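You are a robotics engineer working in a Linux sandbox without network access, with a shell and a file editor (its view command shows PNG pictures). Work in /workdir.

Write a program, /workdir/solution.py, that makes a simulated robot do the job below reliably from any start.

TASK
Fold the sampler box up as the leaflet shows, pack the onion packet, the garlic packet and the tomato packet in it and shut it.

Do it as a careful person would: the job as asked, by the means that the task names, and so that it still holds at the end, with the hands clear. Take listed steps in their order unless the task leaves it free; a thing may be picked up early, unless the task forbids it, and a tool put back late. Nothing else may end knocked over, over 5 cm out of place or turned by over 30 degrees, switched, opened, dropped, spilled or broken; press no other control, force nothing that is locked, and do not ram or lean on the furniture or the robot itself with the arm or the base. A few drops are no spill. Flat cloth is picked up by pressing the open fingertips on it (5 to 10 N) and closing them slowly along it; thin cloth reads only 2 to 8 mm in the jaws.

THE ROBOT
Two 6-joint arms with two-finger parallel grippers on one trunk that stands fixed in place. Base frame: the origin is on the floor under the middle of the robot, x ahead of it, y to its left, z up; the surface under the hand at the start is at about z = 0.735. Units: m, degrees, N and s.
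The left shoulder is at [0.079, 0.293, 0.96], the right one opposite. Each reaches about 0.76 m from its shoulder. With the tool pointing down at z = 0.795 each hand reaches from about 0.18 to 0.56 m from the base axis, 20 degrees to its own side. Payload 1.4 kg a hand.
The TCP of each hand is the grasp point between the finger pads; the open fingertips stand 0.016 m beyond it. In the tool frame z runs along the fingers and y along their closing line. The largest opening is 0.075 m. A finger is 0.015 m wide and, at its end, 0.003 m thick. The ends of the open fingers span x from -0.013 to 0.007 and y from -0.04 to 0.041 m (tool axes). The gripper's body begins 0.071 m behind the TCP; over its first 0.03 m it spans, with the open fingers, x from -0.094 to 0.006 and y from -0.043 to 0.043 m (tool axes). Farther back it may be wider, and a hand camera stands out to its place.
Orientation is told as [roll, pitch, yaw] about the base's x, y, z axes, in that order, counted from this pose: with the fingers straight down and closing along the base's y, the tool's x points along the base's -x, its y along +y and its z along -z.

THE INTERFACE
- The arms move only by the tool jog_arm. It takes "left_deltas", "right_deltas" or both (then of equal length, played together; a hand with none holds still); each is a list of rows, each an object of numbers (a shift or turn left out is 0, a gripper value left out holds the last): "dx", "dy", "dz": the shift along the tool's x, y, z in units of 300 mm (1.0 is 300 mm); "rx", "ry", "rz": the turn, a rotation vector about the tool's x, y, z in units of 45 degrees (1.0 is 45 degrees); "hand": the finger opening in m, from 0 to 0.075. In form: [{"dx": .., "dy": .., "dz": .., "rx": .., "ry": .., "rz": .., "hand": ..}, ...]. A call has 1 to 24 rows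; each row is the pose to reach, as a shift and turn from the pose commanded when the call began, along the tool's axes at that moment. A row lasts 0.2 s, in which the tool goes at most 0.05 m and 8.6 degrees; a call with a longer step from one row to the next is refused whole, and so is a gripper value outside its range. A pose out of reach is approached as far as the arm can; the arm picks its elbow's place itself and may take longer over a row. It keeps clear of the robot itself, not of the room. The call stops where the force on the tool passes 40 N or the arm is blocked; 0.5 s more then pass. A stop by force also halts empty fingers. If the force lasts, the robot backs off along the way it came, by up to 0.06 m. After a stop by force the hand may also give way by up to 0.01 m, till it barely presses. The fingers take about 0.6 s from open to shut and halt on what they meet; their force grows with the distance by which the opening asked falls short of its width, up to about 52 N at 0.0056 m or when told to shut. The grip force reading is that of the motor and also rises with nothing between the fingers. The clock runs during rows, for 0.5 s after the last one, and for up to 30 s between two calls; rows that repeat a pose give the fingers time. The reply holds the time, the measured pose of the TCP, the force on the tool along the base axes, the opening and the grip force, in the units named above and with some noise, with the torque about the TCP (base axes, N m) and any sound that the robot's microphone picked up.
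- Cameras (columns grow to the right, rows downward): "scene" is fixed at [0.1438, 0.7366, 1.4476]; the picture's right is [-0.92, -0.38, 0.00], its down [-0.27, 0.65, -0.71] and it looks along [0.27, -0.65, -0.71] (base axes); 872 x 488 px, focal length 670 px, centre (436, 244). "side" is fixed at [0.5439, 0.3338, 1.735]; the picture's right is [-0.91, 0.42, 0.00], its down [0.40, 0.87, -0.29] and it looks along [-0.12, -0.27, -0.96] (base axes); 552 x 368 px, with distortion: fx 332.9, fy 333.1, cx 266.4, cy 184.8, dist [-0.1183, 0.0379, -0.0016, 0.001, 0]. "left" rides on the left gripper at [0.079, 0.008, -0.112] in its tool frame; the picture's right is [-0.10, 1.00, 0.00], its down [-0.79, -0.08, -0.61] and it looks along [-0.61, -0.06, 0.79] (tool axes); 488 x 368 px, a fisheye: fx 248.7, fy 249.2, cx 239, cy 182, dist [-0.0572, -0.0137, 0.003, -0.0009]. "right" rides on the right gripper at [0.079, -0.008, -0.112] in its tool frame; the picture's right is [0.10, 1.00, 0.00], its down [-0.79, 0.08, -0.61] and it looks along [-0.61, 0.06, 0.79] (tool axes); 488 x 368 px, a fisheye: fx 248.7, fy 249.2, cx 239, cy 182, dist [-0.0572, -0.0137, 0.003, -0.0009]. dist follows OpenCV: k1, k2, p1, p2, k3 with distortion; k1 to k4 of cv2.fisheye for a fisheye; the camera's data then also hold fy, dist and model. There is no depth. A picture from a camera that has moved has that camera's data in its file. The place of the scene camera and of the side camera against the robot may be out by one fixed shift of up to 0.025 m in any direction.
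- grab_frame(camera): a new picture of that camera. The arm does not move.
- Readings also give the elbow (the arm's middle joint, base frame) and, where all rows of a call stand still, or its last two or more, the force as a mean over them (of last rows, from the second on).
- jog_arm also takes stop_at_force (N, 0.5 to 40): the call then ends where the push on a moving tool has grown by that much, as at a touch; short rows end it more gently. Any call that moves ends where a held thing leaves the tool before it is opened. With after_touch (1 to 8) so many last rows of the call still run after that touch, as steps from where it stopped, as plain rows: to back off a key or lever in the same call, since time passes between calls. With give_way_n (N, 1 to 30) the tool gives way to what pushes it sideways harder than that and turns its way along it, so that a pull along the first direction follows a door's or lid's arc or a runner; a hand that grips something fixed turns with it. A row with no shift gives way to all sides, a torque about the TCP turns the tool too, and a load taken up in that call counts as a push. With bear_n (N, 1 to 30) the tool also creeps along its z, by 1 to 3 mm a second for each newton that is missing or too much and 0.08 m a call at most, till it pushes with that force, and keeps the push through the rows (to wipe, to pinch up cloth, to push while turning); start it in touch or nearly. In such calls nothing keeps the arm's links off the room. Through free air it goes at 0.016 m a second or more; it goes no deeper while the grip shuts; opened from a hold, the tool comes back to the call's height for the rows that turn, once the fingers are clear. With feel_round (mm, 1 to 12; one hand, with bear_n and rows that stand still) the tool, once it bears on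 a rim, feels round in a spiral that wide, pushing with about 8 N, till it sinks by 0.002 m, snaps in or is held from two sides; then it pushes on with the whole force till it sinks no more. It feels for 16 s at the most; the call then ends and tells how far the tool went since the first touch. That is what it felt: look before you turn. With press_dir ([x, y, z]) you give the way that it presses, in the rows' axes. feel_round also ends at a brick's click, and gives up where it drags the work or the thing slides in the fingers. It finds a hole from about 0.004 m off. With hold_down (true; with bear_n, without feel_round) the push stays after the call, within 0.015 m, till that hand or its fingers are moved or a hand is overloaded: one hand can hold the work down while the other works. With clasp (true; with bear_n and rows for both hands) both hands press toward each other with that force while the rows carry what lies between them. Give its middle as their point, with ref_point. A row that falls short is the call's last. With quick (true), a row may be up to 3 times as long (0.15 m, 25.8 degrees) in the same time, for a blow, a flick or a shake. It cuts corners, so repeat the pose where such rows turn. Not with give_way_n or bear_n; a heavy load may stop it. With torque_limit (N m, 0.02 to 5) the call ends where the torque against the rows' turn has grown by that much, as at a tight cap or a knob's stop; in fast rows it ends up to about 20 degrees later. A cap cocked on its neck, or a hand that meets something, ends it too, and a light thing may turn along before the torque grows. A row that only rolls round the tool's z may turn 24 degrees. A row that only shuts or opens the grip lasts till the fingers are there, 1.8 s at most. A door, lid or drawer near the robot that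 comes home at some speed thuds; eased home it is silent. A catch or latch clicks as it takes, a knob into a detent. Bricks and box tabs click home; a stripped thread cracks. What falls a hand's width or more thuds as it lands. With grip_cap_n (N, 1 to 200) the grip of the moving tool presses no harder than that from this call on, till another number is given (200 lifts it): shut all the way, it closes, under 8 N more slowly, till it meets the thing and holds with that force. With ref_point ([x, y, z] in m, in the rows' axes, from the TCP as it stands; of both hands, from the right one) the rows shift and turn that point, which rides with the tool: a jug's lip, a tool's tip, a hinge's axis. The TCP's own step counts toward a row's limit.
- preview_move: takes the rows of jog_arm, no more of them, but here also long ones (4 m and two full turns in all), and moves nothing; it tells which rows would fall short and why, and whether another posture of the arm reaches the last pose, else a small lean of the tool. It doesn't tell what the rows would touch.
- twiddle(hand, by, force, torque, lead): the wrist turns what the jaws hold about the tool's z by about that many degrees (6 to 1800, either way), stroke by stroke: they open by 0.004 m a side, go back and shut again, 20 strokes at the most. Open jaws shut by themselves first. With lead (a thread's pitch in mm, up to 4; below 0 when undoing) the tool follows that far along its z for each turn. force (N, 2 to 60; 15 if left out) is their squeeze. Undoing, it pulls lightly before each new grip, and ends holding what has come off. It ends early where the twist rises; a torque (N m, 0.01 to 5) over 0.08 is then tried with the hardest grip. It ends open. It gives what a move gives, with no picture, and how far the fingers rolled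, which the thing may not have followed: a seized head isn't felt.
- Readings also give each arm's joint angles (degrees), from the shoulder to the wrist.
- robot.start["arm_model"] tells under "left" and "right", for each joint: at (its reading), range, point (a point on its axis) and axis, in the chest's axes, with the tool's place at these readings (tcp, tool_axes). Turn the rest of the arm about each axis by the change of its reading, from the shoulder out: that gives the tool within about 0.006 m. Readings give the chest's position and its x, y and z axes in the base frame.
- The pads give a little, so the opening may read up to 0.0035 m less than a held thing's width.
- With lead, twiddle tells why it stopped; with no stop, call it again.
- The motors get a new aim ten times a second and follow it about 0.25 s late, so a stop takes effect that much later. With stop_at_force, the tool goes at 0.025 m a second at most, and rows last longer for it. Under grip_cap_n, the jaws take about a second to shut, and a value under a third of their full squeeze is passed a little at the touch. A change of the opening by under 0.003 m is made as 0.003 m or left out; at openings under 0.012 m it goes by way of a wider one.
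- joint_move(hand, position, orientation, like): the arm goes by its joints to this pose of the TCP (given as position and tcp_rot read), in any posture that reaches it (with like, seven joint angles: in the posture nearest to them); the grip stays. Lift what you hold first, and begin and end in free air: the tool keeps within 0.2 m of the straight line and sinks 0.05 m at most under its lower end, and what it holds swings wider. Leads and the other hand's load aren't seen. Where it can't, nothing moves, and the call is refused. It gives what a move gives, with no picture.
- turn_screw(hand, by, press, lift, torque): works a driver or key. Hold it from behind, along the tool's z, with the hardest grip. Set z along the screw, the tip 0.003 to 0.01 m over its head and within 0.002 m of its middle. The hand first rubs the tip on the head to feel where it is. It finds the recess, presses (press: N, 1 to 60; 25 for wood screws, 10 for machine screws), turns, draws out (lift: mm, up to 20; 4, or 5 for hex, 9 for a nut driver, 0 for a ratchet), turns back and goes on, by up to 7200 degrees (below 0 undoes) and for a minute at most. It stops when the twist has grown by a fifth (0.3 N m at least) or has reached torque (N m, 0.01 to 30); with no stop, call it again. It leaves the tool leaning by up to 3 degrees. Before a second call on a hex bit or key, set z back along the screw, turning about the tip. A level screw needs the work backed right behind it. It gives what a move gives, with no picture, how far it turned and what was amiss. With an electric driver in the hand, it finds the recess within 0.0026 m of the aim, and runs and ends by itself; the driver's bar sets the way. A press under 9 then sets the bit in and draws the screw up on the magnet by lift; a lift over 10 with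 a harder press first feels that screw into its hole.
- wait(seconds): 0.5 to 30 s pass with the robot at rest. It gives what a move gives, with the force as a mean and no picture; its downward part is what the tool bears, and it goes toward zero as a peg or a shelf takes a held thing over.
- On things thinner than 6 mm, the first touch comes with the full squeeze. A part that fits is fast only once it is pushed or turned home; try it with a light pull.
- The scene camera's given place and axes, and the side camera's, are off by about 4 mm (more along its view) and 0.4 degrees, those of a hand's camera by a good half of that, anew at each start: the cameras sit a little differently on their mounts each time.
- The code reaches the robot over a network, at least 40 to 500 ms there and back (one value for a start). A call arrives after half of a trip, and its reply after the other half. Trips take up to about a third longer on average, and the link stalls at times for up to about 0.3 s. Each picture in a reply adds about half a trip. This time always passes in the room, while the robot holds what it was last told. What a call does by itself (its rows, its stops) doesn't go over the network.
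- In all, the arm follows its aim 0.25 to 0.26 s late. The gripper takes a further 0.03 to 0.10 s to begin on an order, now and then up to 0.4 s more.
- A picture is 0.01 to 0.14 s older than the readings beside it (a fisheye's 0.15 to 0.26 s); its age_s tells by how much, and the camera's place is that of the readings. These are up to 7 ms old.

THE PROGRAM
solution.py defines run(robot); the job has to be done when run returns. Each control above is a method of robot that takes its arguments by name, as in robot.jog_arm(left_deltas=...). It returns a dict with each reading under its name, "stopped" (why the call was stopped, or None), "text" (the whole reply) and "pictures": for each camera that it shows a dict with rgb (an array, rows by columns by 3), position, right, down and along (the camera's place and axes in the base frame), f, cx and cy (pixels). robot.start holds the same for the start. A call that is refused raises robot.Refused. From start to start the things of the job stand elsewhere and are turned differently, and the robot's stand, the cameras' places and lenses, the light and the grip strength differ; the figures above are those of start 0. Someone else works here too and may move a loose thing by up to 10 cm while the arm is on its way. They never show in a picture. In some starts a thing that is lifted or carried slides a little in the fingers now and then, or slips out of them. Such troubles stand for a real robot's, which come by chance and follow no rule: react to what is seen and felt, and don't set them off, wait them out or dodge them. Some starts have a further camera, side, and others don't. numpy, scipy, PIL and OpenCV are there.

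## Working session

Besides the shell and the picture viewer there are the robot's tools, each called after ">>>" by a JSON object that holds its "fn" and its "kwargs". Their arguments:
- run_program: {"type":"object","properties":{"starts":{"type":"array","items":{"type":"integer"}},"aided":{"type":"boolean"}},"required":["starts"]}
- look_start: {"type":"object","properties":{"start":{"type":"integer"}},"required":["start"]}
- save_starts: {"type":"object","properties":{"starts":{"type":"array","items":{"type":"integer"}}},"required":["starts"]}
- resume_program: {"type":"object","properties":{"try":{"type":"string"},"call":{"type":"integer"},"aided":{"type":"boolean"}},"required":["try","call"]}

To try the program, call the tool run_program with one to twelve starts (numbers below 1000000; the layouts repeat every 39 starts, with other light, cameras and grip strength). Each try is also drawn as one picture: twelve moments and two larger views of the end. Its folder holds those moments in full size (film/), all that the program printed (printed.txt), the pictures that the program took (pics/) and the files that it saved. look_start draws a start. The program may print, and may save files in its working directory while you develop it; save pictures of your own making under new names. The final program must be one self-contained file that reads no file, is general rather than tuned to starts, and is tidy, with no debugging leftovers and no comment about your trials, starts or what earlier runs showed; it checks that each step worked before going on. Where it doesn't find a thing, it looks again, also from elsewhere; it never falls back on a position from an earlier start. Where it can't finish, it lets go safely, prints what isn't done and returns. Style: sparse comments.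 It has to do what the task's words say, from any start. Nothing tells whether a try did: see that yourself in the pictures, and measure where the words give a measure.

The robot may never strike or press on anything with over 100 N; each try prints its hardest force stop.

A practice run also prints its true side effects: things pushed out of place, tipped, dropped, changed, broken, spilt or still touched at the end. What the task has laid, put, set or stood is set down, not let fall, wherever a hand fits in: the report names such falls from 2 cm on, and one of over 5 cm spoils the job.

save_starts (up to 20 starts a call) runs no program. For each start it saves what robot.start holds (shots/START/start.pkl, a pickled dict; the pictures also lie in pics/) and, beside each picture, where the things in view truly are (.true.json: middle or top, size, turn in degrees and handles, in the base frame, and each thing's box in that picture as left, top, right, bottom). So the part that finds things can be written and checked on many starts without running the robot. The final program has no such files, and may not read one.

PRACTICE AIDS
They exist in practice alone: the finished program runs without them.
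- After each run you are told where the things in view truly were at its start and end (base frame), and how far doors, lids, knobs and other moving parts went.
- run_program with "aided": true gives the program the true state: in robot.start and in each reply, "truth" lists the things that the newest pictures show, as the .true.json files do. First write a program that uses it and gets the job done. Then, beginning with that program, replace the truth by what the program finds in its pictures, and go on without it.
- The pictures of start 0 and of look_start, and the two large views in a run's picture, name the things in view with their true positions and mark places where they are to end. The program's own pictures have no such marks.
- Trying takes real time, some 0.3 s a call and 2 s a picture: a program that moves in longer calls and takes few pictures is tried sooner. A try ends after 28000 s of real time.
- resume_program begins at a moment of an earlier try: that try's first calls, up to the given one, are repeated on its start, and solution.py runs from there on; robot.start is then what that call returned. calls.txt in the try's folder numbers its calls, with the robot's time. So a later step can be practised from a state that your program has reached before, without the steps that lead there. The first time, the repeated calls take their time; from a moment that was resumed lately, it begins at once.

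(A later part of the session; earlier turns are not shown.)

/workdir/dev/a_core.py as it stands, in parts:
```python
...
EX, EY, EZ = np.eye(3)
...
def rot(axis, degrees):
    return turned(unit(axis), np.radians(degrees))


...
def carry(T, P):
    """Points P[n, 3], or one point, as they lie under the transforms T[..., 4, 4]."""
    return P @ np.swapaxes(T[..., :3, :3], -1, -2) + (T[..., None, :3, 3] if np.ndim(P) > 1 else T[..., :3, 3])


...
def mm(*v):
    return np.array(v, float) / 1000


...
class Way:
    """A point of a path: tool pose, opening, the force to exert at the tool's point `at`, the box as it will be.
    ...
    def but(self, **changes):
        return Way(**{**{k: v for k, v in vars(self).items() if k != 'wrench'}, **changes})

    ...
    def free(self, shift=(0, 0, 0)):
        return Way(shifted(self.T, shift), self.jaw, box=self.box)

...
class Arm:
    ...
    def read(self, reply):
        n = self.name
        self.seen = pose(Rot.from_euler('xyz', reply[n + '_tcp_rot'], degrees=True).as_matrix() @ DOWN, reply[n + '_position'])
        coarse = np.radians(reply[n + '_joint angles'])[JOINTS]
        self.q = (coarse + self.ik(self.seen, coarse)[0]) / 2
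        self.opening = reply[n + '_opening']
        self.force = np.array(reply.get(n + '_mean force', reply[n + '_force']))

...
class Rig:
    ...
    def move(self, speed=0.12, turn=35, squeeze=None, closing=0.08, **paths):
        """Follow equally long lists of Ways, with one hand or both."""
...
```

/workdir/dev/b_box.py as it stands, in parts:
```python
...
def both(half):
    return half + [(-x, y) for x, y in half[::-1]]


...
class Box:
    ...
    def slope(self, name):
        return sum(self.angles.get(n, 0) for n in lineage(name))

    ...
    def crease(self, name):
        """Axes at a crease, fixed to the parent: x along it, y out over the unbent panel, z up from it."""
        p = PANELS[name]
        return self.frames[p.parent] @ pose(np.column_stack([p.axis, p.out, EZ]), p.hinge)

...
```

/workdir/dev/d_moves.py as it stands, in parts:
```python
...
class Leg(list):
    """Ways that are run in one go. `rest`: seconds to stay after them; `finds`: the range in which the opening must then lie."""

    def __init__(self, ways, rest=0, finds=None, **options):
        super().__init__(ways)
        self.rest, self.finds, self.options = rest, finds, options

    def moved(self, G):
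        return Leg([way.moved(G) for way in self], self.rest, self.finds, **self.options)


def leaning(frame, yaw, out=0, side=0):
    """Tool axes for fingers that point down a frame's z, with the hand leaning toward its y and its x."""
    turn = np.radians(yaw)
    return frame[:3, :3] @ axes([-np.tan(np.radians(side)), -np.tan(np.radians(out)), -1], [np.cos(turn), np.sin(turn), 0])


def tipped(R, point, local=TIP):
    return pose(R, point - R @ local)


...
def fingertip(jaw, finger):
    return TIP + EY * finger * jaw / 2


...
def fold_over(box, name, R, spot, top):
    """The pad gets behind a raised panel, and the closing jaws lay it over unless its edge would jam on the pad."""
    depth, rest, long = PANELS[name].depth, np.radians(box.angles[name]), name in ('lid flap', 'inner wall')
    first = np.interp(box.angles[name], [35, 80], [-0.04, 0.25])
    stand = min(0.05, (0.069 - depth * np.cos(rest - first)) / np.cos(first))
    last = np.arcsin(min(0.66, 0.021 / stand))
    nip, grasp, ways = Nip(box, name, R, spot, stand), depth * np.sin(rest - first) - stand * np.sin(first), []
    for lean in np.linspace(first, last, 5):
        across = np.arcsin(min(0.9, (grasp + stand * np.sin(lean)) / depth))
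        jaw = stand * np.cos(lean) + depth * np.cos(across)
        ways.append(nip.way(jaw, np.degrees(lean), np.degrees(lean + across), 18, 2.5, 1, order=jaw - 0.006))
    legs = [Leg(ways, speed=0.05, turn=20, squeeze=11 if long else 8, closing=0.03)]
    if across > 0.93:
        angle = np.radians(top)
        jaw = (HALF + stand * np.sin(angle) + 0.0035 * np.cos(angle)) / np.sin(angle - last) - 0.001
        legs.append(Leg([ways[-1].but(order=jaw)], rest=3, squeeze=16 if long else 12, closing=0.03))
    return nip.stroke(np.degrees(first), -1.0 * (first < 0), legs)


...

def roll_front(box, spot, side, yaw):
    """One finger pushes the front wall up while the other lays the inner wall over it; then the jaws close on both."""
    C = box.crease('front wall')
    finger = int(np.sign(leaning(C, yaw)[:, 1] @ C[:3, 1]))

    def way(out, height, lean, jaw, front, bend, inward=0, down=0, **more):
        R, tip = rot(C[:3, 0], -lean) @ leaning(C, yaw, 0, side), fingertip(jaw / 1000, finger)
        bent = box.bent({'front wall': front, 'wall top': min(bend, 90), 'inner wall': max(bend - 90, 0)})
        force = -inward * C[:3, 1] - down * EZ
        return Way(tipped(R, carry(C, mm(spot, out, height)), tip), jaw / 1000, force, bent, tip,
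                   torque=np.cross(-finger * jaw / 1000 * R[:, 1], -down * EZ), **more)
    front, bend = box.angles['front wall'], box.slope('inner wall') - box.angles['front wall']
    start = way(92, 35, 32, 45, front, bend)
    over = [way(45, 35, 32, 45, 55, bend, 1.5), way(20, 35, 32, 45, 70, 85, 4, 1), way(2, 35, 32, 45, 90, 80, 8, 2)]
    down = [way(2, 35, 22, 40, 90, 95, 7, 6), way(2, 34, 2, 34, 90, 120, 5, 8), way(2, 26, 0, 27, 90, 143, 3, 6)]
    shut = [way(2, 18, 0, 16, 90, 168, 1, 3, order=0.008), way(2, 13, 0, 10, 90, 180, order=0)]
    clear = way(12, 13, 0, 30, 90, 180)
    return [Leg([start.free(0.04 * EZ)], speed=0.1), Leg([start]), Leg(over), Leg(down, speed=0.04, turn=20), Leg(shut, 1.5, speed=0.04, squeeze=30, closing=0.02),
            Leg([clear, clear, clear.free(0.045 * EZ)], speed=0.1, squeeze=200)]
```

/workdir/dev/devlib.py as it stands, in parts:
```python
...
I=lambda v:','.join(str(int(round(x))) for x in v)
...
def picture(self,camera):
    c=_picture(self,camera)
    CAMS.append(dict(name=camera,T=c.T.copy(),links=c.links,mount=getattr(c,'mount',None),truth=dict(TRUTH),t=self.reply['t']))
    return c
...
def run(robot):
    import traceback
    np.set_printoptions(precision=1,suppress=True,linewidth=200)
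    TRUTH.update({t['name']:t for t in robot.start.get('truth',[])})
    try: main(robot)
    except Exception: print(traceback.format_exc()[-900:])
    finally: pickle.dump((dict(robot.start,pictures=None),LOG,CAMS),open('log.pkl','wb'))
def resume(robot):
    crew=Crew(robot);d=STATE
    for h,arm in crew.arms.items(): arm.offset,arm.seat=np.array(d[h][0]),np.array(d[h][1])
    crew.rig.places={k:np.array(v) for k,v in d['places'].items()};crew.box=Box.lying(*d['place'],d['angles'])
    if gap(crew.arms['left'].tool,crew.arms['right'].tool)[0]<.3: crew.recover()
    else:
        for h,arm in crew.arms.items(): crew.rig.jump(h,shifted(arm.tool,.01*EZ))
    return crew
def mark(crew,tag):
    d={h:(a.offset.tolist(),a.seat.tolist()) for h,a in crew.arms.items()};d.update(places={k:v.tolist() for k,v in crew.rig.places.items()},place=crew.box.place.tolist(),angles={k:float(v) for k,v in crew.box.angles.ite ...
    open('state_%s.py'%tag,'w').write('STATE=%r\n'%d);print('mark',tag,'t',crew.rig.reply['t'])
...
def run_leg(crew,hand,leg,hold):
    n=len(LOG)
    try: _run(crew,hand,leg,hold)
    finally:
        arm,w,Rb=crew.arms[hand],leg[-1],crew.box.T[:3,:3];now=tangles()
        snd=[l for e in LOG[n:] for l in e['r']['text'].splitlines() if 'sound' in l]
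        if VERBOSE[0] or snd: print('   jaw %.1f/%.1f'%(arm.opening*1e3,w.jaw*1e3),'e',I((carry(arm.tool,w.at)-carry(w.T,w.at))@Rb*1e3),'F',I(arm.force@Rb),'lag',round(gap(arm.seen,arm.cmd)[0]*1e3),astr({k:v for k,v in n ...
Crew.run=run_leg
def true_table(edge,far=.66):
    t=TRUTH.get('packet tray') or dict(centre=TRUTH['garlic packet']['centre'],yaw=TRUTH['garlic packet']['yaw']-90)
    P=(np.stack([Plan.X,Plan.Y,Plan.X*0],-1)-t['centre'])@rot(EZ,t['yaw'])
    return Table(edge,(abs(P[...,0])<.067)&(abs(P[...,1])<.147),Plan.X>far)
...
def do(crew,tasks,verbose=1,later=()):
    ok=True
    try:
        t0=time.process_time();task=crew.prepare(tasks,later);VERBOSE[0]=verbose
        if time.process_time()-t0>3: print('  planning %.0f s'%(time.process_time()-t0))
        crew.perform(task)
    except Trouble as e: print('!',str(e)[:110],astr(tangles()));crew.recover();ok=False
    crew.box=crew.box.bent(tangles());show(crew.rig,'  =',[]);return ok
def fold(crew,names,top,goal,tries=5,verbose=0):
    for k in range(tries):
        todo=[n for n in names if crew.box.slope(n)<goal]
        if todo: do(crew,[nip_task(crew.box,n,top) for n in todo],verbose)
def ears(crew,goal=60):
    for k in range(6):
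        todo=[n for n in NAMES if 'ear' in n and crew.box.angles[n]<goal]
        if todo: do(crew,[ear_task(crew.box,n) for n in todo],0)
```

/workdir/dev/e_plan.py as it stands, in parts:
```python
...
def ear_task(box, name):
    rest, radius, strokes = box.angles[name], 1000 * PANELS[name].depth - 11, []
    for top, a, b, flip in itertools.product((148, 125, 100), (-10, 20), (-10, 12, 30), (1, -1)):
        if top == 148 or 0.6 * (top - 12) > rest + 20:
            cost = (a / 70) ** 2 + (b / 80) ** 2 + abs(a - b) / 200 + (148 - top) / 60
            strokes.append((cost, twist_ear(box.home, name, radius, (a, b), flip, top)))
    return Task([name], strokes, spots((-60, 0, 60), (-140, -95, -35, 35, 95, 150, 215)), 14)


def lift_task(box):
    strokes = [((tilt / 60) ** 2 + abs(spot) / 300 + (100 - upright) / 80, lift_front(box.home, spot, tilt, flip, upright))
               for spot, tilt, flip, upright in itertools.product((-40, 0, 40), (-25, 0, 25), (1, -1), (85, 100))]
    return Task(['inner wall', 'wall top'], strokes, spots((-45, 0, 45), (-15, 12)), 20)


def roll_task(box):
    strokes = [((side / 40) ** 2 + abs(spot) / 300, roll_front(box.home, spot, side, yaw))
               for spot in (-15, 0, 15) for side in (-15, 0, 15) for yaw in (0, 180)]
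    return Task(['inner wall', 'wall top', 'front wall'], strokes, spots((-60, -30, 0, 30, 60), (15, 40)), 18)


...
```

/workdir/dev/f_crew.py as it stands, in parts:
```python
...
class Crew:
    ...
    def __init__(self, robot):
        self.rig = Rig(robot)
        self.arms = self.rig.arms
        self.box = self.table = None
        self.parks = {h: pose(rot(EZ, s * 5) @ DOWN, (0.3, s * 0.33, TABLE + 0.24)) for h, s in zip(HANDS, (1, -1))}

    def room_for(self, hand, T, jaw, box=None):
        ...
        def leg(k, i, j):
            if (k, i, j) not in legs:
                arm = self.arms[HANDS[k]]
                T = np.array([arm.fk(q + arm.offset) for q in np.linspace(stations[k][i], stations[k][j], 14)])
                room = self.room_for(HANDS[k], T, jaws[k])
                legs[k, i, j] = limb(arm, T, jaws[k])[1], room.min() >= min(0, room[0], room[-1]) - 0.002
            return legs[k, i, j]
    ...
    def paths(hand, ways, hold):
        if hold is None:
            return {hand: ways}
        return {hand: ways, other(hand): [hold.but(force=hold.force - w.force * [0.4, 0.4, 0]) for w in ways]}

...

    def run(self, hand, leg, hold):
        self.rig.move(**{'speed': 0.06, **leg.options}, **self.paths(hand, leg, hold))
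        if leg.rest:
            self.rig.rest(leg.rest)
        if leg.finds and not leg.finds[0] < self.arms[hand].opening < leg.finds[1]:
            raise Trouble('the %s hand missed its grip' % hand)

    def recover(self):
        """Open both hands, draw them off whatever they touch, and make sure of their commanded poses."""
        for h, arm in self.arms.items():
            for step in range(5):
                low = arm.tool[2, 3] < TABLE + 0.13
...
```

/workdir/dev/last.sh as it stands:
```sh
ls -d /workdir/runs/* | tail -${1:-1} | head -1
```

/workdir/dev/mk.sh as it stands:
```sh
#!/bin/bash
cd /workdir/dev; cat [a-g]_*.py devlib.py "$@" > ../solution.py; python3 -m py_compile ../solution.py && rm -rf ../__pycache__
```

>>> {"fn": "resume_program", "kwargs": {"try": "runs/039_start11", "call": 162, "aided": true}}

```text
start 11: the program ran to its end; ended at 554 s after 135 calls; force stops 0; side effects: none; picture: runs/040_start11/film.png
truly, at the start (base frame, m): sampler box middle [0.375, 0.141, 0.736], turned -5.0 degrees; onion packet middle [0.541, -0.25, 0.751], turned 141.0 degrees; sampler box inside top [0.375, 0.142, 0.738], turned -5.0 degrees; garlic packet middle [0.47, -0.198, 0.751], turned 144.0 degrees; tomato packet middle [0.398, -0.147, 0.751], turned 147.0 degrees; sampler box front wall middle [0.367, 0.048, 0.736], turned to -0.0 degrees (shut 90.0, open 0.0); sampler box left side middle [0.255, 0.151, 0.736], turned to 0.0 degrees (shut 90.0, open 0.0); sampler box left front ear middle [0.247, 0.056, 0.736], turned to -0.0 degrees (shut 90.0, open 0.0); sampler box wall top middle [0.365, 0.021, 0.736], turned to -0.0 degrees (shut 90.0, open 0.0); sampler box inner wall middle [0.362, -0.005, 0.736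], turned to 0.0 degrees (shut 90.0, open 0.0); sampler box back wall middle [0.382, 0.233, 0.736], turned to -0.0 degrees (shut 90.0, open 0.0); sampler box left back ear middle [0.263, 0.242, 0.736], turned to 0.0 degrees (shut 90.0, open 0.0); sampler box right side middle [0.494, 0.131, 0.736], turned to 0.0 degrees (shut 90.0, open 0.0); sampler box right front ear middle [0.486, 0.036, 0.736], turned to -0.0 degrees (shut 90.0, open 0.0); sampler box right back ear middle [0.502, 0.223, 0.736], turned to 0.0 degrees (shut 90.0, open 0.0); sampler box lid middle [0.39, 0.32, 0.736], turned to -0.0 degrees (shut 90.0, open 0.0)
truly, at the end (base frame, m): sampler box middle [0.344, 0.084, 0.736], turned 18.0 degrees; onion packet middle [0.541, -0.25, 0.751], turned 141.0 degrees; sampler box inside top [0.344, 0.086, 0.738], turned 18.0 degrees; garlic packet middle [0.47, -0.198, 0.751], turned 144.0 degrees; tomato packet middle [0.398, -0.147, 0.751], turned 147.0 degrees; sampler box inner wall middle [0.371, 0.002, 0.804], turned to 1.5 degrees (shut 90.0, open 0.0); sampler box wall top middle [0.373, -0.006, 0.779], turned to 52.6 degrees (shut 90.0, open 0.0); sampler box left back ear middle [0.25, 0.127, 0.765], turned to 81.0 degrees (shut 90.0, open 0.0); sampler box front wall middle [0.37, 0.005, 0.756], turned to 55.5 degrees (shut 90.0, open 0.0); sampler box left front ear middle [0.296, -0.005, 0.766], turned to 82.1 degrees (shut 90.0, open 0.0); sampler box back wall middle [0.315, 0.172, 0.736], turned to 0.0 degrees (shut 90.0, open 0.0); sampler box left side middle [0.247, 0.052, 0.76], turned to 76.8 degrees (shut 90.0, open 0.0); sampler box right front ear middle [0.437, 0.041, 0.767], turned to 82.3 degrees (shut 90.0, open 0.0); sampler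 box right back ear middle [0.396, 0.181, 0.766], turned to 67.4 degrees (shut 90.0, open 0.0); sampler box right side middle [0.442, 0.116, 0.759], turned to 74.6 degrees (shut 90.0, open 0.0); sampler box lid middle [0.288, 0.255, 0.737], turned to 0.0 degrees (shut 90.0, open 0.0)
truly, parts that move: sampler box front wall turns from 90 (shut) to 0 (open) degrees: -0 at the start, -1.7 to 100.1 on the way, 55.5 at the end; sampler box left side turns from 90 (shut) to 0 (open) degrees: 0 at the start, 0 to 86.9 on the way, 76.8 at the end; sampler box left front ear turns from 90 (shut) to 0 (open) degrees: -0 at the start, -0.9 to 146.6 on the way, 82.1 at the end; sampler box wall top turns from 90 (shut) to 0 (open) degrees: -0 at the start, -0.4 to 115.8 on the way, 52.6 at the end; sampler box inner wall turns from 90 (shut) to 0 (open) degrees: 0 at the start, -8.3 to 14.3 on the way, 1.5 at the end; sampler box back wall turns from 90 (shut) to 0 (open) degrees: -0 at the start, -0.9 to 1.1 on the way, 0 at the end; sampler box left back ear turns from 90 (shut) to 0 (open) degrees: 0 at the start, 0 to 147.3 on the way, 81 at the end; sampler box right side turns from 90 (shut) to 0 (open) degrees: 0 at the start, 0 to 86.7 on the way, 74.6 at the end
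```

```bash
cd /workdir/dev; cat $(./last.sh)/log.txt
```

```text
> left side left z 6,-42,-90 x 3,91,-42 hold None err 6,-1,0 t 325.6 cpu 0.2
  slid 9 450,125,108 -> 453,117,107
> right front ear left z -24,-17,-96 x -4,98,-17 hold -60,215,2 err 4,5,0 t 350.6 cpu 0.3
  = LS77 RS72 LB82 RB68 LF81 RF69 | 454,116,737,107,0
mark ears t 376.6
> left side left z -7,0,-100 x 0,100,0 hold None err 5,5,0 t 381.4 cpu 0.2
  slid 9 415,170,126 -> 414,160,125
> inner wall left z 0,4,-100 x 100,0,0 hold None err 3,6,0 t 401.9 cpu 0.2
  = LS76 RS74 LB81 RB68 LF81 RF69 T6 | 413,159,737,125,0
> inner wall left z 0,4,-100 x 100,0,0 hold None err 1,5,0 t 416.6 cpu 0.2
  = LS76 RS74 LB81 RB68 LF81 RF68 T20 I1 | 406,153,737,125,0
> inner wall left z 0,4,-100 x 100,0,0 hold None err 1,5,0 t 431.2 cpu 0.2
  = LS76 RS74 LB81 RB68 LF81 RF69 T66 I3 | 405,152,737,125,0
mark inner t 452.8
> left side left z 6,-42,-90 x 3,91,-42 hold None err 7,5,0 t 459.1 cpu 0.2
  slid 9 450,125,36 -> 441,123,37
> inner wall right z 42,31,-85 x -91,14,-40 hold 0,12,2 err 5,4,-1 t 483.2 cpu 0.2
   jaw 39.5/40.0 e 0,1,3 F 1,0,3 lag 15 
   jaw 2.5/3.0 e 1,-1,1 F -1,-1,3 lag 14 T68
   jaw 2.5/3.0 e 2,-6,3 F -1,-6,-1 lag 44 RS68 LF86 RF84 F77 T18 I-8
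   jaw 2.5/3.0 e 1,-7,-1 F -9,1,0 lag 6 RS68 F45 T30 I-3
   jaw 35.5/35.0 e 1,-3,-1 F -2,1,-4 lag 17 RS68 F39 T38 I-1
  = LS75 RS68 LB81 RB68 LF81 RF69 F39 T38 I-1 | 441,123,736,37,0
mark lift t 506.0
> left side left z 7,0,-100 x 0,100,0 hold None err 6,3,-1 t 511.3 cpu 0.2
  slid 9 345,80,18 -> 345,82,18
> inner wall right z 0,53,-85 x -100,0,0 hold -30,40,3 err 2,4,0 t 534.2 cpu 0.2
   jaw 45.0/45.0 e -2,4,6 F 0,-1,6 lag 15 F22 T64 I2
   jaw 45.2/45.0 e 1,14,15 F -7,-9,6 lag 24 LS73 RS72 LF126 RF123 F98 T55
   jaw 27.0/27.0 e 1,25,28 F -7,-6,15 lag 49 LS74 RS74 LF138 RF138 F100 T60 I8
   jaw 0.0/10.0 e 3,38,39 F 0,5,16 lag 65 RS78 LF142 RF142 F98 T68 I8
   jaw 30.2/30.0 e 3,-1,2 F 1,0,-2 lag 11 RS75 RF82 F50 T84 I4
  = LS77 RS75 LB81 RB67 LF82 RF82 F56 T53 I2 | 344,84,736,18,0
```

```bash
cd /workdir/dev; python3 - <<'E'
s=open('d_moves.py').read()
s=s.replace('''    """Ways that are run in one go. `rest`: seconds to stay after them; `finds`: the range in which the opening must then lie."""

    def __init__(self, ways, rest=0, finds=None, **options):
        super().__init__(ways)
        self.rest, self.finds, self.options = rest, finds, options

    def moved(self, G):
        return Leg([way.moved(G) for way in self], self.rest, self.finds, **self.options)
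''','''    """Ways that are run in one go. `rest`: seconds to stay after them; `finds`: the range in which the opening must
    then lie; `firm`: push on, by up to that many newtons more, until the hand has got there."""

    def __init__(self, ways, rest=0, finds=None, firm=0, **options):
        super().__init__(ways)
        self.rest, self.finds, self.firm, self.options = rest, finds, firm, options

    def moved(self, G):
        return Leg([way.moved(G) for way in self], self.rest, self.finds, self.firm, **self.options)
''')
a=s.index('def roll_front')
s=s[:a]+'''def roll_front(box, spot, side, yaw):
    """One finger pushes the inner wall up and over, the other comes against the front wall, and the jaws close on both."""
    C = box.crease('front wall')
    finger = -int(np.sign(leaning(C, yaw)[:, 1] @ C[:3, 1]))

    def way(front, top, inner, lean, jaw=None, inward=0, down=0, radius=28, off=0, **more):
        bent = box.bent({'front wall': front, 'wall top': top, 'inner wall': inner})
        point = carry(bent.frames['inner wall'], mm(spot, -123 - radius, -1.5 - off))
        if jaw is None:
            jaw = (point[1] + 0.0705) / np.cos(np.radians(lean))
        R, tip = rot(C[:3, 0], -lean) @ leaning(C, yaw, 0, side), fingertip(round(jaw, 4), finger)
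        return Way(tipped(R, point, tip), round(jaw, 4), inward * EY - down * EZ, bent, tip, **more)
    front, top = box.angles['front wall'], box.slope('inner wall') - box.angles['front wall']
    start = way(front, top, 0, 25, 0.045, off=16)
    up = [way(front, top, 0, 25, 0.045), way(62, top + 10, 3, 25, 0.05, 2.5), way(80, max(top + 15, 58), 6, 27, 0.055, 3.5, 2.5)]
    over = [way(87, max(top + 20, 75), 10, 30, 0.055, 2, 6), way(88, 90, 12, 30, 0.055, 0.5, 9)]
    down = [way(89, 90, 20, 20, None, 0, 9), way(89, 90, 38, 4, None, 0, 8)]
    shut = [way(90, 90, 78, 0, None, 0, 2, 31, order=0.008), way(90, 90, 90, 0, None, radius=34, order=0)]
    clear = way(90, 90, 90, 0, 0.03, radius=34, off=10)
    return [Leg([start.free(0.04 * EZ)], speed=0.1), Leg([start]), Leg(up, firm=3), Leg(over, firm=6, speed=0.04),
            Leg(down, firm=6, speed=0.04, turn=20, squeeze=30), Leg([way(90, 90, 60, 0, None, 0, 5)], firm=6, speed=0.04),
            Leg(shut, 1.5, (0.004, 0.013), speed=0.04, closing=0.02), Leg([clear, clear, clear.free(0.045 * EZ)], speed=0.1, squeeze=200)]
'''
open('d_moves.py','w').write(s)
s=open('f_crew.py').read()
a=s.index('    def run(self');b=s.index('        if leg.rest')
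s=s[:a]+'''    def run(self, hand, leg, hold):
        arm, last = self.arms[hand], leg[-1]
        self.extra = self.extra * (1 if leg.firm else 0)
        self.rig.move(**{'speed': 0.06, **leg.options}, **self.paths(hand, [w.but(force=w.force + self.extra) for w in leg], hold))
        for _ in range(4 if leg.firm else 0):
            short = carry(last.T, last.at) - carry(arm.tool, last.at)
            if np.linalg.norm(short) < 0.003:
                break
            self.extra = np.clip(self.extra + short * [110, 110, 190], -leg.firm, leg.firm)
            self.rig.move(0.04, **self.paths(hand, [last.but(force=last.force + self.extra)], hold))
'''+s[b:]
s=s.replace("        self.box = self.table = None\n","        self.box = self.table = None\n        self.extra = np.zeros(3)\n")
open('f_crew.py','w').write(s)
s=open('devlib.py').read()
s=s.replace("'F',I(arm.force@Rb),","'F',I(arm.force@Rb),'x',I(crew.extra@Rb),")
open('devlib.py','w').write(s)
E
cat > x4.py <<'E'

def main(robot):
    crew=resume(robot);crew.rig.picture('scene');crew.table=true_table(.217)
    fold(crew,['left side','right side'],162,84,3,1);mark(crew,'sides')
    ears(crew,45);mark(crew,'ears')
    fold(crew,['inner wall'],145,55,4);mark(crew,'inner')
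    if do(crew,[lift_task(crew.box)],0,[roll_task(crew.box.bent({'front wall':40,'wall top':38}))]): mark(crew,'lift');do(crew,[roll_task(crew.box)]);mark(crew,'roll')
E
./mk.sh x4.py s11_sides.py
```

```text
(no output)
```

>>> {"fn": "resume_program", "kwargs": {"try": "runs/037_start11", "call": 94, "aided": true}}

```text
start 11: the program ran to its end; ended at 612 s after 235 calls; force stops 0; side effects: none; picture: runs/041_start11/film.png
truly, at the start (base frame, m): sampler box middle [0.375, 0.141, 0.736], turned -5.0 degrees; onion packet middle [0.541, -0.25, 0.751], turned 141.0 degrees; sampler box inside top [0.375, 0.142, 0.738], turned -5.0 degrees; garlic packet middle [0.47, -0.198, 0.751], turned 144.0 degrees; tomato packet middle [0.398, -0.147, 0.751], turned 147.0 degrees; sampler box front wall middle [0.367, 0.048, 0.736], turned to -0.0 degrees (shut 90.0, open 0.0); sampler box left side middle [0.255, 0.151, 0.736], turned to 0.0 degrees (shut 90.0, open 0.0); sampler box left front ear middle [0.247, 0.056, 0.736], turned to -0.0 degrees (shut 90.0, open 0.0); sampler box wall top middle [0.365, 0.021, 0.736], turned to -0.0 degrees (shut 90.0, open 0.0); sampler box inner wall middle [0.362, -0.005, 0.736], turned to 0.0 degrees (shut 90.0, open 0.0); sampler box back wall middle [0.382, 0.233, 0.736], turned to -0.0 degrees (shut 90.0, open 0.0); sampler box left back ear middle [0.263, 0.242, 0.736], turned to 0.0 degrees (shut 90.0, open 0.0); sampler box right side middle [0.494, 0.131, 0.736], turned to 0.0 degrees (shut 90.0, open 0.0); sampler box right front ear middle [0.486, 0.036, 0.736], turned to -0.0 degrees (shut 90.0, open 0.0); sampler box right back ear middle [0.502, 0.223, 0.736], turned to 0.0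 degrees (shut 90.0, open 0.0); sampler box lid middle [0.39, 0.32, 0.736], turned to -0.0 degrees (shut 90.0, open 0.0)
truly, at the end (base frame, m): sampler box middle [0.383, 0.122, 0.736], turned -36.0 degrees; onion packet middle [0.541, -0.25, 0.751], turned 141.0 degrees; sampler box inside top [0.384, 0.124, 0.738], turned -36.0 degrees; garlic packet middle [0.47, -0.198, 0.751], turned 144.0 degrees; tomato packet middle [0.398, -0.147, 0.751], turned 147.0 degrees; sampler box left back ear middle [0.365, 0.222, 0.764], turned to 81.1 degrees (shut 90.0, open 0.0); sampler box left side middle [0.302, 0.182, 0.76], turned to 81.3 degrees (shut 90.0, open 0.0); sampler box left lid wing middle [0.404, 0.335, 0.737], turned to 0.2 degrees (shut 90.0, open 0.0); sampler box left front ear middle [0.284, 0.109, 0.764], turned to 82.2 degrees (shut 90.0, open 0.0); sampler box back wall middle [0.438, 0.197, 0.737], turned to 0.0 degrees (shut 90.0, open 0.0); sampler box lid middle [0.49, 0.267, 0.737], turned to -0.0 degrees (shut 90.0, open 0.0); packet tray middle [0.47, -0.198, 0.74], turned 54.0 degrees; sampler box inner wall middle [0.337, 0.06, 0.79], turned to 64.2 degrees (shut 90.0, open 0.0); sampler box lid flap middle [0.539, 0.334, 0.737], turned to 0.2 degrees (shut 90.0, open 0.0); sampler box right back ear middle [0.487, 0.133, 0.766], turned to 80.4 degrees (shut 90.0, open 0.0); sampler box wall top middle [0.325, 0.044, 0.777], turned to 38.8 degrees (shut 90.0, open 0.0)
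truly, parts that move: sampler box front wall turns from 90 (shut) to 0 (open) degrees: -0 at the start, -1.4 to 91.7 on the way, 52.1 at the end; sampler box left side turns from 90 (shut) to 0 (open) degrees: 0 at the start, 0 to 136.6 on the way, 81.3 at the end; sampler box left front ear turns from 90 (shut) to 0 (open) degrees: -0 at the start, -5.1 to 146.8 on the way, 82.2 at the end; sampler box wall top turns from 90 (shut) to 0 (open) degrees: -0 at the start, -0 to 118.2 on the way, 38.8 at the end; sampler box inner wall turns from 90 (shut) to 0 (open) degrees: 0 at the start, -4.7 to 111.4 on the way, 64.2 at the end; sampler box back wall turns from 90 (shut) to 0 (open) degrees: -0 at the start, -0.9 to 0.9 on the way, 0 at the end; sampler box left back ear turns from 90 (shut) to 0 (open) degrees: 0 at the start, -5.1 to 147.2 on the way, 81.1 at the end; sampler box right side turns from 90 (shut) to 0 (open) degrees: 0 at the start, 0 to 92.2 on the way, 74.8 at the end
```

```bash
cd /workdir/dev; cat $(./last.sh)/log.txt
```

```text
> left side left z -22,0,-97 x 0,-100,0 hold None err 3,4,1 t 178.2 cpu 0.2
   jaw 74.0/75.0 e -2,1,1 F -4,0,19 x 0,0,0 lag 35 
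   jaw 59.5/65.0 e 0,0,0 F -7,1,19 x 0,0,0 lag 55 LS93
   jaw 19.5/65.0 e 0,0,-8 F -3,0,15 x 0,0,0 lag 49 LS136 LB-4 LF-4
   jaw 75.0/75.0 e 1,1,5 F 2,-1,-2 x 0,0,0 lag 8 LS80
  = LS80 RS74 | 414,146,737,-19,0
> left side left z -25,0,-97 x 0,-100,0 hold None err 3,5,1 t 197.1 cpu 0.2
   jaw 74.5/75.0 e -1,1,1 F -3,2,19 x 0,0,0 lag 36 
   jaw 60.0/65.9 e 2,2,0 F -8,2,20 x 0,0,0 lag 53 LS95
   jaw 20.5/65.9 e 1,3,-7 F -2,1,15 x 0,0,0 lag 47 LS136 LB-5 LF-5
   jaw 75.0/75.0 e -2,0,2 F 1,0,-3 x 0,0,0 lag 12 
  = LS81 RS74 | 414,146,736,-18,0
> left side left z -25,0,-97 x 0,-100,0 hold None err 3,4,0 t 215.7 cpu 0.2
   jaw 74.5/75.0 e -1,1,1 F -1,1,19 x 0,0,0 lag 38 
   jaw 60.0/65.9 e 2,1,0 F -7,2,20 x 0,0,0 lag 54 LS96
   jaw 18.5/65.9 e -2,1,-8 F -3,1,15 x 0,0,0 lag 49 LS136 LB-5 LF-5
   jaw 74.5/75.0 e -2,0,1 F 1,-1,-2 x 0,0,0 lag 12 
  = LS81 RS74 | 414,146,737,-18,0
mark sides t 233.2
> left back ear left z 16,17,-97 x 4,-98,-17 hold 0,-140,2 err 5,6,0 t 239.4 cpu 0.2
  = LS80 RS74 LB82 F-1 | 414,146,737,-18,0
> left front ear left z 17,-17,-97 x 4,98,-17 hold 60,-140,5 err 6,-1,-1 t 271.1 cpu 0.2
  = LS80 RS74 LB82 LF82 F-1 | 414,146,737,-18,0
> left side left z 7,0,-100 x 0,-100,0 hold None err 6,5,0 t 306.5 cpu 0.2
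  slid 9 310,125,-90 -> 310,126,-88
  planning 4 s
> right back ear right z -24,17,-96 x -4,-98,-17 hold -60,150,2 err 4,4,0 t 329.0 cpu 0.2
  = LS81 RS73 LB82 RB81 LF82 | 310,126,737,-88,0
> left side left z -7,0,-100 x 0,-100,0 hold None err 5,2,0 t 361.1 cpu 0.2
  slid 9 415,260,-162 -> 411,258,-162
> right front ear left z -24,-17,-96 x -4,98,-17 hold 60,215,2 err 5,6,1 t 388.7 cpu 0.2
  = LS81 RS73 LB82 RB81 LF82 RF81 | 412,258,737,-162,0
mark ears t 415.6
> inner wall left z 0,4,-100 x 100,0,0 hold None err 2,5,1 t 419.7 cpu 0.2
  = LS81 RS73 LB82 RB81 LF82 RF81 T6 | 412,258,737,-162,0
> inner wall left z 0,4,-100 x 100,0,0 hold None err 3,5,1 t 434.6 cpu 0.2
  = LS81 RS73 LB81 RB80 LF82 RF81 T20 I1 | 414,253,737,-162,0
> inner wall left z 0,4,-100 x 100,0,0 hold None err 3,5,1 t 449.1 cpu 0.2
  = LS81 RS73 LB81 RB80 LF81 RF81 T69 I3 | 414,255,737,-162,0
mark inner t 478.4
> left side left z -7,0,-100 x 0,-100,0 hold None err 5,3,0 t 485.1 cpu 0.2
  slid 9 345,125,-54 -> 346,126,-55
> inner wall right z -42,27,-87 x -91,-13,40 hold -45,12,4 err 3,6,0 t 509.9 cpu 0.2
  = LS79 RS73 LB81 RB80 LF82 RF81 F45 T42 | 346,126,736,-55,0
mark lift t 532.2
> left side left z 7,0,-100 x 0,-100,0 hold None err 4,2,0 t 537.0 cpu 0.2
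  slid 9 380,125,-36 -> 379,118,-37
> inner wall right z 0,42,-91 x 100,0,0 hold 0,40,5 err 3,5,1 t 558.5 cpu 0.2
   jaw 45.0/45.0 e -1,1,1 F 0,0,3 x 0,0,0 lag 7 
   jaw 55.0/55.0 e -1,6,-1 F -1,-3,4 x 0,-3,-1 lag 28 RS76 LF88 RF96 F76 T73 I5
   jaw 55.3/55.0 e -2,-6,0 F -2,-8,17 x 2,0,-1 lag 82 LS90 RS91 LF95 RF108 F74 T89 I20
   jaw 35.5/31.0 e -2,-2,7 F -3,-1,20 x 3,1,-6 lag 70 LS84 RS92 LF89 RF109 F88 T18 I100
   jaw 32.3/23.8 e -1,2,14 F -6,2,18 x 3,0,-6 lag 65 LS84 RS92 LF93 RF108 F91 T11 I108
   jaw 29.0/10.0 e -1,9,27 F -2,4,9 x 0,0,0 lag 20 LS84 RS92 LF93 RF107 F91 T13 I107
! the right hand missed its grip LS84 RS92 LB81 RB80 LF93 RF107 F91 T13 I107
  = LS81 RS75 LB81 RB80 LF82 RF81 F52 T39 I64 | 383,122,736,-36,0
mark roll t 612.0
```

```bash
cd /workdir/dev; python3 - <<'E'
s=open('d_moves.py').read()
s=s.replace("last = np.arcsin(min(0.66, 0.021 / stand))","last = np.arcsin(min(0.66, 0.62 * depth / stand))")
s=s.replace('''        legs.append(Leg([ways[-1].but(order=jaw)], rest=3,''','''        final = nip.way(jaw, np.degrees(last), top, 17, 2.5) if stand > 0.8 * depth else ways[-1].but(order=jaw)
        legs.append(Leg([final], rest=3,''')
open('d_moves.py','w').write(s)
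E
sed -i "s/162,84,3,1/152,87,4,1/" x4.py; ./mk.sh x4.py s11_sides.py
```

```text
(no output)
```

>>> {"fn": "resume_program", "kwargs": {"try": "runs/037_start11", "call": 94, "aided": true}}

```text
start 11: the program ran to its end; ended at 640 s after 254 calls; force stops 0; side effects: none; picture: runs/042_start11/film.png
truly, at the start (base frame, m): sampler box middle [0.375, 0.141, 0.736], turned -5.0 degrees; onion packet middle [0.541, -0.25, 0.751], turned 141.0 degrees; sampler box inside top [0.375, 0.142, 0.738], turned -5.0 degrees; garlic packet middle [0.47, -0.198, 0.751], turned 144.0 degrees; tomato packet middle [0.398, -0.147, 0.751], turned 147.0 degrees; sampler box front wall middle [0.367, 0.048, 0.736], turned to -0.0 degrees (shut 90.0, open 0.0); sampler box left side middle [0.255, 0.151, 0.736], turned to 0.0 degrees (shut 90.0, open 0.0); sampler box left front ear middle [0.247, 0.056, 0.736], turned to -0.0 degrees (shut 90.0, open 0.0); sampler box wall top middle [0.365, 0.021, 0.736], turned to -0.0 degrees (shut 90.0, open 0.0); sampler box inner wall middle [0.362, -0.005, 0.736], turned to 0.0 degrees (shut 90.0, open 0.0); sampler box back wall middle [0.382, 0.233, 0.736], turned to -0.0 degrees (shut 90.0, open 0.0); sampler box left back ear middle [0.263, 0.242, 0.736], turned to 0.0 degrees (shut 90.0, open 0.0); sampler box right side middle [0.494, 0.131, 0.736], turned to 0.0 degrees (shut 90.0, open 0.0); sampler box right front ear middle [0.486, 0.036, 0.736], turned to -0.0 degrees (shut 90.0, open 0.0); sampler box right back ear middle [0.502, 0.223, 0.736], turned to 0.0 degrees (shut 90.0, open 0.0); sampler box lid middle [0.39, 0.32, 0.736], turned to -0.0 degrees (shut 90.0, open 0.0)
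truly, at the end (base frame, m): sampler box middle [0.401, 0.123, 0.737], turned 18.0 degrees; onion packet middle [0.541, -0.25, 0.751], turned 141.0 degrees; sampler box inside top [0.401, 0.125, 0.738], turned 18.0 degrees; garlic packet middle [0.47, -0.198, 0.751], turned 144.0 degrees; tomato packet middle [0.398, -0.147, 0.751], turned 147.0 degrees; sampler box lid middle [0.346, 0.295, 0.737], turned to -0.1 degrees (shut 90.0, open 0.0); sampler box lid flap middle [0.32, 0.374, 0.737], turned to 0.2 degrees (shut 90.0, open 0.0); sampler box left lid wing middle [0.24, 0.264, 0.737], turned to 0.1 degrees (shut 90.0, open 0.0); sampler box left back ear middle [0.308, 0.167, 0.765], turned to 80.0 degrees (shut 90.0, open 0.0); sampler box back wall middle [0.373, 0.212, 0.737], turned to 0.1 degrees (shut 90.0, open 0.0); sampler box right back ear middle [0.449, 0.219, 0.762], turned to 67.7 degrees (shut 90.0, open 0.0); sampler box right lid wing middle [0.449, 0.332, 0.737], turned to 0.2 degrees (shut 90.0, open 0.0); sampler box left side middle [0.305, 0.092, 0.76], turned to 78.9 degrees (shut 90.0, open 0.0); packet tray middle [0.47, -0.198, 0.74], turned 54.0 degrees; sampler box right side middle [0.496, 0.154, 0.76], turned to 83.9 degrees (shut 90.0, open 0.0); sampler box inner wall middle [0.425, 0.051, 0.788], turned to 66.3 degrees (shut 90.0, open 0.0)
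truly, parts that move: sampler box front wall turns from 90 (shut) to 0 (open) degrees: -0 at the start, -5 to 90.8 on the way, 51.8 at the end; sampler box left side turns from 90 (shut) to 0 (open) degrees: 0 at the start, 0 to 92.1 on the way, 78.9 at the end; sampler box left front ear turns from 90 (shut) to 0 (open) degrees: -0 at the start, -1.1 to 146.4 on the way, 82.1 at the end; sampler box wall top turns from 90 (shut) to 0 (open) degrees: -0 at the start, -0.4 to 125.4 on the way, 41 at the end; sampler box inner wall turns from 90 (shut) to 0 (open) degrees: 0 at the start, -7.5 to 116 on the way, 66.3 at the end; sampler box back wall turns from 90 (shut) to 0 (open) degrees: -0 at the start, -1 to 2.4 on the way, 0.1 at the end; sampler box left back ear turns from 90 (shut) to 0 (open) degrees: 0 at the start, 0 to 146.7 on the way, 80 at the end; sampler box right side turns from 90 (shut) to 0 (open) degrees: 0 at the start, 0 to 143.6 on the way, 83.9 at the end
```

```bash
cd /workdir/dev; cat $(./last.sh)/log.txt
```

```text
> right side left z 20,21,-96 x -4,98,20 hold None err 7,2,0 t 185.2 cpu 0.2
   jaw 74.2/75.0 e -3,-1,3 F 1,-2,20 x 0,0,0 lag 68 
   jaw 52.5/58.3 e -6,-2,-1 F 4,0,11 x 0,0,0 lag 85 RS109
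   jaw 22.0/21.9 e 1,-2,0 F 2,-1,15 x 0,0,0 lag 107 RS144 RB-16 RF-16
   jaw 75.0/75.0 e 3,-1,1 F -2,0,-2 x 0,0,0 lag 12 RS83
  = LS76 RS83 | 422,142,737,-18,0
> right side left z 24,21,-95 x -5,98,20 hold None err 7,2,0 t 204.5 cpu 0.2
   jaw 74.7/75.0 e 1,-3,3 F -3,0,19 x 0,0,0 lag 67 
   jaw 53.5/61.1 e -3,-5,-1 F 2,-1,14 x 0,0,0 lag 84 RS106
   jaw 23.2/23.4 e 5,-6,2 F 4,1,11 x 0,0,0 lag 96 RS142 RB-13 RF-12
   jaw 74.7/75.0 e 0,1,2 F -4,1,-1 x 0,0,0 lag 5 
  = LS76 RS83 | 424,141,736,-18,0
> right side left z 24,21,-95 x -5,98,20 hold None err 7,5,0 t 222.8 cpu 0.2
   jaw 74.5/75.0 e -2,-2,3 F -5,1,20 x 0,0,0 lag 70 
   jaw 53.7/61.1 e -5,-4,-1 F 2,-1,13 x 0,0,0 lag 81 RS109
   jaw 24.5/23.4 e 4,-6,2 F 1,2,13 x 0,0,0 lag 95 RS143 RB-14 RF-14
   jaw 74.7/75.0 e 3,-2,1 F -1,1,-2 x 0,0,0 lag 12 
  = LS76 RS84 | 431,138,737,-18,0
> right side left z 24,21,-95 x -5,98,20 hold None err 8,4,1 t 241.3 cpu 0.2
   jaw 74.5/75.0 e -3,-2,3 F 0,-1,19 x 0,0,0 lag 74 
   jaw 54.2/61.1 e -5,-4,0 F 2,-2,15 x 0,0,0 lag 84 RS108
   jaw 24.5/23.4 e 3,-6,3 F 2,1,11 x 0,0,0 lag 94 RS143 RB-14 RF-14
   jaw 75.0/75.0 e 1,2,-1 F -2,-1,-3 x 0,0,0 lag 15 
  = LS76 RS84 | 441,135,736,-17,0
mark sides t 258.4
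> left back ear left z 24,17,-96 x 4,-98,-17 hold 0,-140,2 err 6,5,0 t 269.5 cpu 0.2
  = LS75 RS84 LB82 | 441,135,737,-17,0
> left front ear left z 24,-17,-96 x 4,98,-17 hold 60,-140,5 err 6,-2,-1 t 301.6 cpu 0.2
  = LS77 RS84 LB81 RB-1 LF81 F-1 | 441,135,737,-17,0
> left side left z 7,0,-100 x 0,100,0 hold None err 6,3,0 t 336.6 cpu 0.2
  slid 6 310,170,0 -> 358,160,-6
  planning 5 s
> right back ear left z -10,-34,-93 x -2,94,-34 hold 0,-140,2 err 1,4,0 t 355.3 cpu 0.2
  = LS77 RS83 LB81 RB69 LF81 | 358,160,737,-6,0
> left side left z -7,0,-100 x 0,100,0 hold None err 3,4,0 t 387.7 cpu 0.2
  slid 9 450,170,108 -> 449,167,107
> right front ear left z -11,-17,-98 x -3,98,-17 hold -60,215,2 err 3,8,0 t 413.1 cpu 0.2
  = LS77 RS83 LB81 RB69 LF81 RF69 | 449,167,737,107,0
mark ears t 438.9
> left side left z -7,0,-100 x 0,100,0 hold None err 3,6,1 t 444.1 cpu 0.2
  slid 9 415,170,126 -> 413,165,126
> inner wall left z 0,3,-100 x 100,0,0 hold None err 2,6,0 t 463.3 cpu 0.2
  = LS76 RS85 LB81 RB69 LF81 RF69 T6 | 411,164,737,126,0
> inner wall left z 0,4,-100 x 100,0,0 hold None err 3,5,0 t 478.0 cpu 0.2
  = LS76 RS85 LB81 RB68 LF79 RF68 T17 | 405,158,737,126,0
> inner wall left z 0,4,-100 x 100,0,0 hold None err 2,5,0 t 491.9 cpu 0.2
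  = LS76 RS85 LB80 RB68 LF78 RF68 T26 I1 | 394,149,737,126,0
> inner wall left z 0,4,-100 x 100,0,0 hold None err 2,5,0 t 506.6 cpu 0.2
  = LS76 RS85 LB80 RB68 LF80 RF69 T72 I3 | 395,149,737,126,0
mark inner t 530.6
> left side left z 6,-42,-90 x 3,91,-42 hold None err 7,4,1 t 537.7 cpu 0.2
  slid 9 415,125,18 -> 407,121,18
> inner wall right z 42,22,-88 x -91,10,-41 hold -45,12,3 err 2,3,-1 t 565.4 cpu 0.2
  = LS75 RS74 LB80 RB68 LF81 RF69 F37 T35 | 407,121,736,18,0
mark lift t 588.1
> inner wall right z 26,41,-88 x -97,11,-23 hold -30,40,3 err 5,3,0 t 590.0 cpu 0.2
   jaw 45.5/45.0 e -2,-1,0 F 0,0,2 x 0,0,0 lag 13 
   jaw 55.8/55.0 e 1,7,0 F -5,-2,4 x 0,-3,-1 lag 20 LF97 RF97 F81 T64 I4
   jaw 56.3/55.0 e -1,-4,-1 F 0,-2,14 x 0,-1,-1 lag 71 LS91 RS90 LF104 RF89 F77 T92 I15
   jaw 33.0/31.0 e -1,-1,6 F -7,-4,16 x 1,0,-6 lag 73 LS92 RS88 LF104 RF89 F87 T33 I89
   jaw 27.0/23.8 e 0,0,12 F -7,-3,15 x 1,-2,-6 lag 65 LS92 RS88 LF102 RF96 F91 T19 I109
   jaw 20.8/10.0 e 1,4,23 F 0,2,12 x 0,0,0 lag 36 LS92 RS88 LF98 RF94 F91 T23 I114
! the right hand missed its grip LS92 RS88 LB80 RB68 LF98 RF94 F91 T23 I114
  = LS79 RS84 LB80 RB68 LF82 RF83 F52 T41 I66 | 401,123,737,18,0
mark roll t 640.1
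```

```bash
cd /workdir/dev; python3 - <<'E'
s=open('d_moves.py').read()
a=s.index('def roll_front')
s=s[:a]+'''def roll_front(box, spot, side, yaw):
    """One finger pushes the inner wall up, over and down; then the jaws close on both walls."""
    C = box.crease('front wall')
    finger = -int(np.sign(leaning(C, yaw)[:, 1] @ C[:3, 1]))

    def way(front, top, inner, radius, lean, jaw=None, inward=0, down=0, off=0, **more):
        bent = box.bent({'front wall': front, 'wall top': top, 'inner wall': inner})
        point = carry(bent.frames['inner wall'], mm(spot, -123 - radius, -1.5 - off))
        jaw = round(point[1] + 0.0705, 4) if jaw is None else jaw
        R, tip = rot(C[:3, 0], -lean) @ leaning(C, yaw, 0, side), fingertip(jaw, finger)
        return Way(tipped(R, point, tip), jaw, inward * EY - down * EZ, bent, tip, **more)
    front, top = box.angles['front wall'], box.slope('inner wall') - box.angles['front wall']
    start = way(front, top, 0, 20, 20, 0.05, off=16)
    up = [way(front, top, 0, 20, 20, 0.05), way(62, top + 8, 2, 21, 18, 0.05, 2.5), way(82, max(top + 15, 56), 5, 24, 14, 0.055, 4, 1.5),
          way(89, max(top + 20, 70), 8, 28, 10, 0.055, 4, 4)]
    over = [way(90, 88, 12, 30, 5, 0.055, 2.5, 8), way(90, 90, 32, 31, 0, 0.055, 0.5, 10)]
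    shut = [way(90, 90, 55, 32, -1, None, 0, 5, order=0), way(90, 90, 75, 33, -1, None, 0, 2, order=0), way(90, 90, 90, 33, -1, order=0)]
    clear = way(90, 90, 90, 33, 0, 0.03, off=10)
    return [Leg([start.free(0.04 * EZ)], speed=0.1), Leg([start]), Leg(up, speed=0.04), Leg(over, firm=5, speed=0.04),
            Leg([way(90, 90, 36, 31, -1, None, 0.5, 9, order=0.02)], speed=0.04, squeeze=9, closing=0.03),
            Leg(shut, 1.5, (0.004, 0.013), speed=0.03, squeeze=22), Leg([clear, clear, clear.free(0.045 * EZ)], speed=0.1, squeeze=200)]
'''
s=s.replace("push on, by up to that many newtons more, until the hand has got there","press harder, by up to that many newtons, until the hand is down")
open('d_moves.py','w').write(s)
s=open('f_crew.py').read()
s=s.replace('''            short = carry(last.T, last.at) - carry(arm.tool, last.at)
            if np.linalg.norm(short) < 0.003:
                break
            self.extra = np.clip(self.extra + short * [110, 110, 190], -leg.firm, leg.firm)''','''            short = (carry(last.T, last.at) - carry(arm.tool, last.at))[2]
            if short > -0.003:
                break
            self.extra = np.clip(self.extra + 190 * short * EZ, -leg.firm, leg.firm)''')
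open('f_crew.py','w').write(s)
s=open('e_plan.py').read()
s=s.replace('''    for top, a, b, flip in itertools.product((148, 125, 100), (-10, 20), (-10, 12, 30), (1, -1)):
        if top == 148 or 0.6 * (top - 12) > rest + 20:
            cost = (a / 70) ** 2 + (b / 80) ** 2 + abs(a - b) / 200 + (148 - top) / 60''','''    tops = (125, 90) if 'front' in name else (148, 125, 90)
    for top, a, b, flip in itertools.product(tops, (-10, 20), (-10, 12, 30), (1, -1)):
        if top == tops[0] or 0.6 * (top - 12) > rest + 20:
            cost = (a / 70) ** 2 + (b / 80) ** 2 + abs(a - b) / 200 + (tops[0] - top) / 60''')
open('e_plan.py','w').write(s)
E
sed -i "s/152,87,4,1/160,81,4,0/; s/ears(crew,45)/ears(crew,60)/" x4.py; ./mk.sh x4.py s11_sides.py
```

```text
(no output)
```

>>> {"fn": "resume_program", "kwargs": {"try": "runs/037_start11", "call": 94, "aided": true}}

```text
start 11: the program ran to its end; ended at 652 s after 258 calls; force stops 0; side effects: none; picture: runs/043_start11/film.png
truly, at the start (base frame, m): sampler box middle [0.375, 0.141, 0.736], turned -5.0 degrees; onion packet middle [0.541, -0.25, 0.751], turned 141.0 degrees; sampler box inside top [0.375, 0.142, 0.738], turned -5.0 degrees; garlic packet middle [0.47, -0.198, 0.751], turned 144.0 degrees; tomato packet middle [0.398, -0.147, 0.751], turned 147.0 degrees; sampler box front wall middle [0.367, 0.048, 0.736], turned to -0.0 degrees (shut 90.0, open 0.0); sampler box left side middle [0.255, 0.151, 0.736], turned to 0.0 degrees (shut 90.0, open 0.0); sampler box left front ear middle [0.247, 0.056, 0.736], turned to -0.0 degrees (shut 90.0, open 0.0); sampler box wall top middle [0.365, 0.021, 0.736], turned to -0.0 degrees (shut 90.0, open 0.0); sampler box inner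 wall middle [0.362, -0.005, 0.736], turned to 0.0 degrees (shut 90.0, open 0.0); sampler box back wall middle [0.382, 0.233, 0.736], turned to -0.0 degrees (shut 90.0, open 0.0); sampler box left back ear middle [0.263, 0.242, 0.736], turned to 0.0 degrees (shut 90.0, open 0.0); sampler box right side middle [0.494, 0.131, 0.736], turned to 0.0 degrees (shut 90.0, open 0.0); sampler box right front ear middle [0.486, 0.036, 0.736], turned to -0.0 degrees (shut 90.0, open 0.0); sampler box right back ear middle [0.502, 0.223, 0.736], turned to 0.0 degrees (shut 90.0, open 0.0); sampler box lid middle [0.39, 0.32, 0.736], turned to -0.0 degrees (shut 90.0, open 0.0)
truly, at the end (base frame, m): sampler box middle [0.36, 0.095, 0.737], turned -34.0 degrees; onion packet middle [0.541, -0.25, 0.751], turned 141.0 degrees; sampler box inside top [0.361, 0.096, 0.738], turned -34.0 degrees; garlic packet middle [0.47, -0.198, 0.751], turned 144.0 degrees; tomato packet middle [0.398, -0.147, 0.751], turned 147.0 degrees; sampler box left lid wing middle [0.372, 0.308, 0.737], turned to 0.2 degrees (shut 90.0, open 0.0); sampler box left back ear middle [0.339, 0.193, 0.762], turned to 81.0 degrees (shut 90.0, open 0.0); sampler box left side middle [0.278, 0.15, 0.76], turned to 84.3 degrees (shut 90.0, open 0.0); sampler box lid middle [0.461, 0.244, 0.737], turned to -0.3 degrees (shut 90.0, open 0.0); sampler box back wall middle [0.412, 0.171, 0.737], turned to 0.2 degrees (shut 90.0, open 0.0); sampler box lid flap middle [0.507, 0.313, 0.737], turned to 1.4 degrees (shut 90.0, open 0.0); packet tray middle [0.47, -0.198, 0.74], turned 54.0 degrees; sampler box left front ear middle [0.263, 0.076, 0.763], turned to 82.6 degrees (shut 90.0, open 0.0); sampler box right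 back ear middle [0.464, 0.115, 0.763], turned to 68.5 degrees (shut 90.0, open 0.0); sampler box inner wall middle [0.315, 0.028, 0.792], turned to 57.9 degrees (shut 90.0, open 0.0); sampler box wall top middle [0.304, 0.012, 0.776], turned to 38.1 degrees (shut 90.0, open 0.0)
truly, parts that move: sampler box front wall turns from 90 (shut) to 0 (open) degrees: -0 at the start, -4.8 to 92 on the way, 88.2 at the end; sampler box left side turns from 90 (shut) to 0 (open) degrees: 0 at the start, 0 to 146.6 on the way, 84.3 at the end; sampler box left front ear turns from 90 (shut) to 0 (open) degrees: -0 at the start, -23.1 to 123.9 on the way, 82.6 at the end; sampler box wall top turns from 90 (shut) to 0 (open) degrees: -0 at the start, -0.2 to 118.3 on the way, 38.1 at the end; sampler box inner wall turns from 90 (shut) to 0 (open) degrees: 0 at the start, -7.6 to 100 on the way, 57.9 at the end; sampler box back wall turns from 90 (shut) to 0 (open) degrees: -0 at the start, -3.6 to 1.3 on the way, 0.2 at the end; sampler box left back ear turns from 90 (shut) to 0 (open) degrees: 0 at the start, -23.4 to 147.2 on the way, 81 at the end; sampler box right side turns from 90 (shut) to 0 (open) degrees: 0 at the start, 0 to 143.8 on the way, 87.1 at the end
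```

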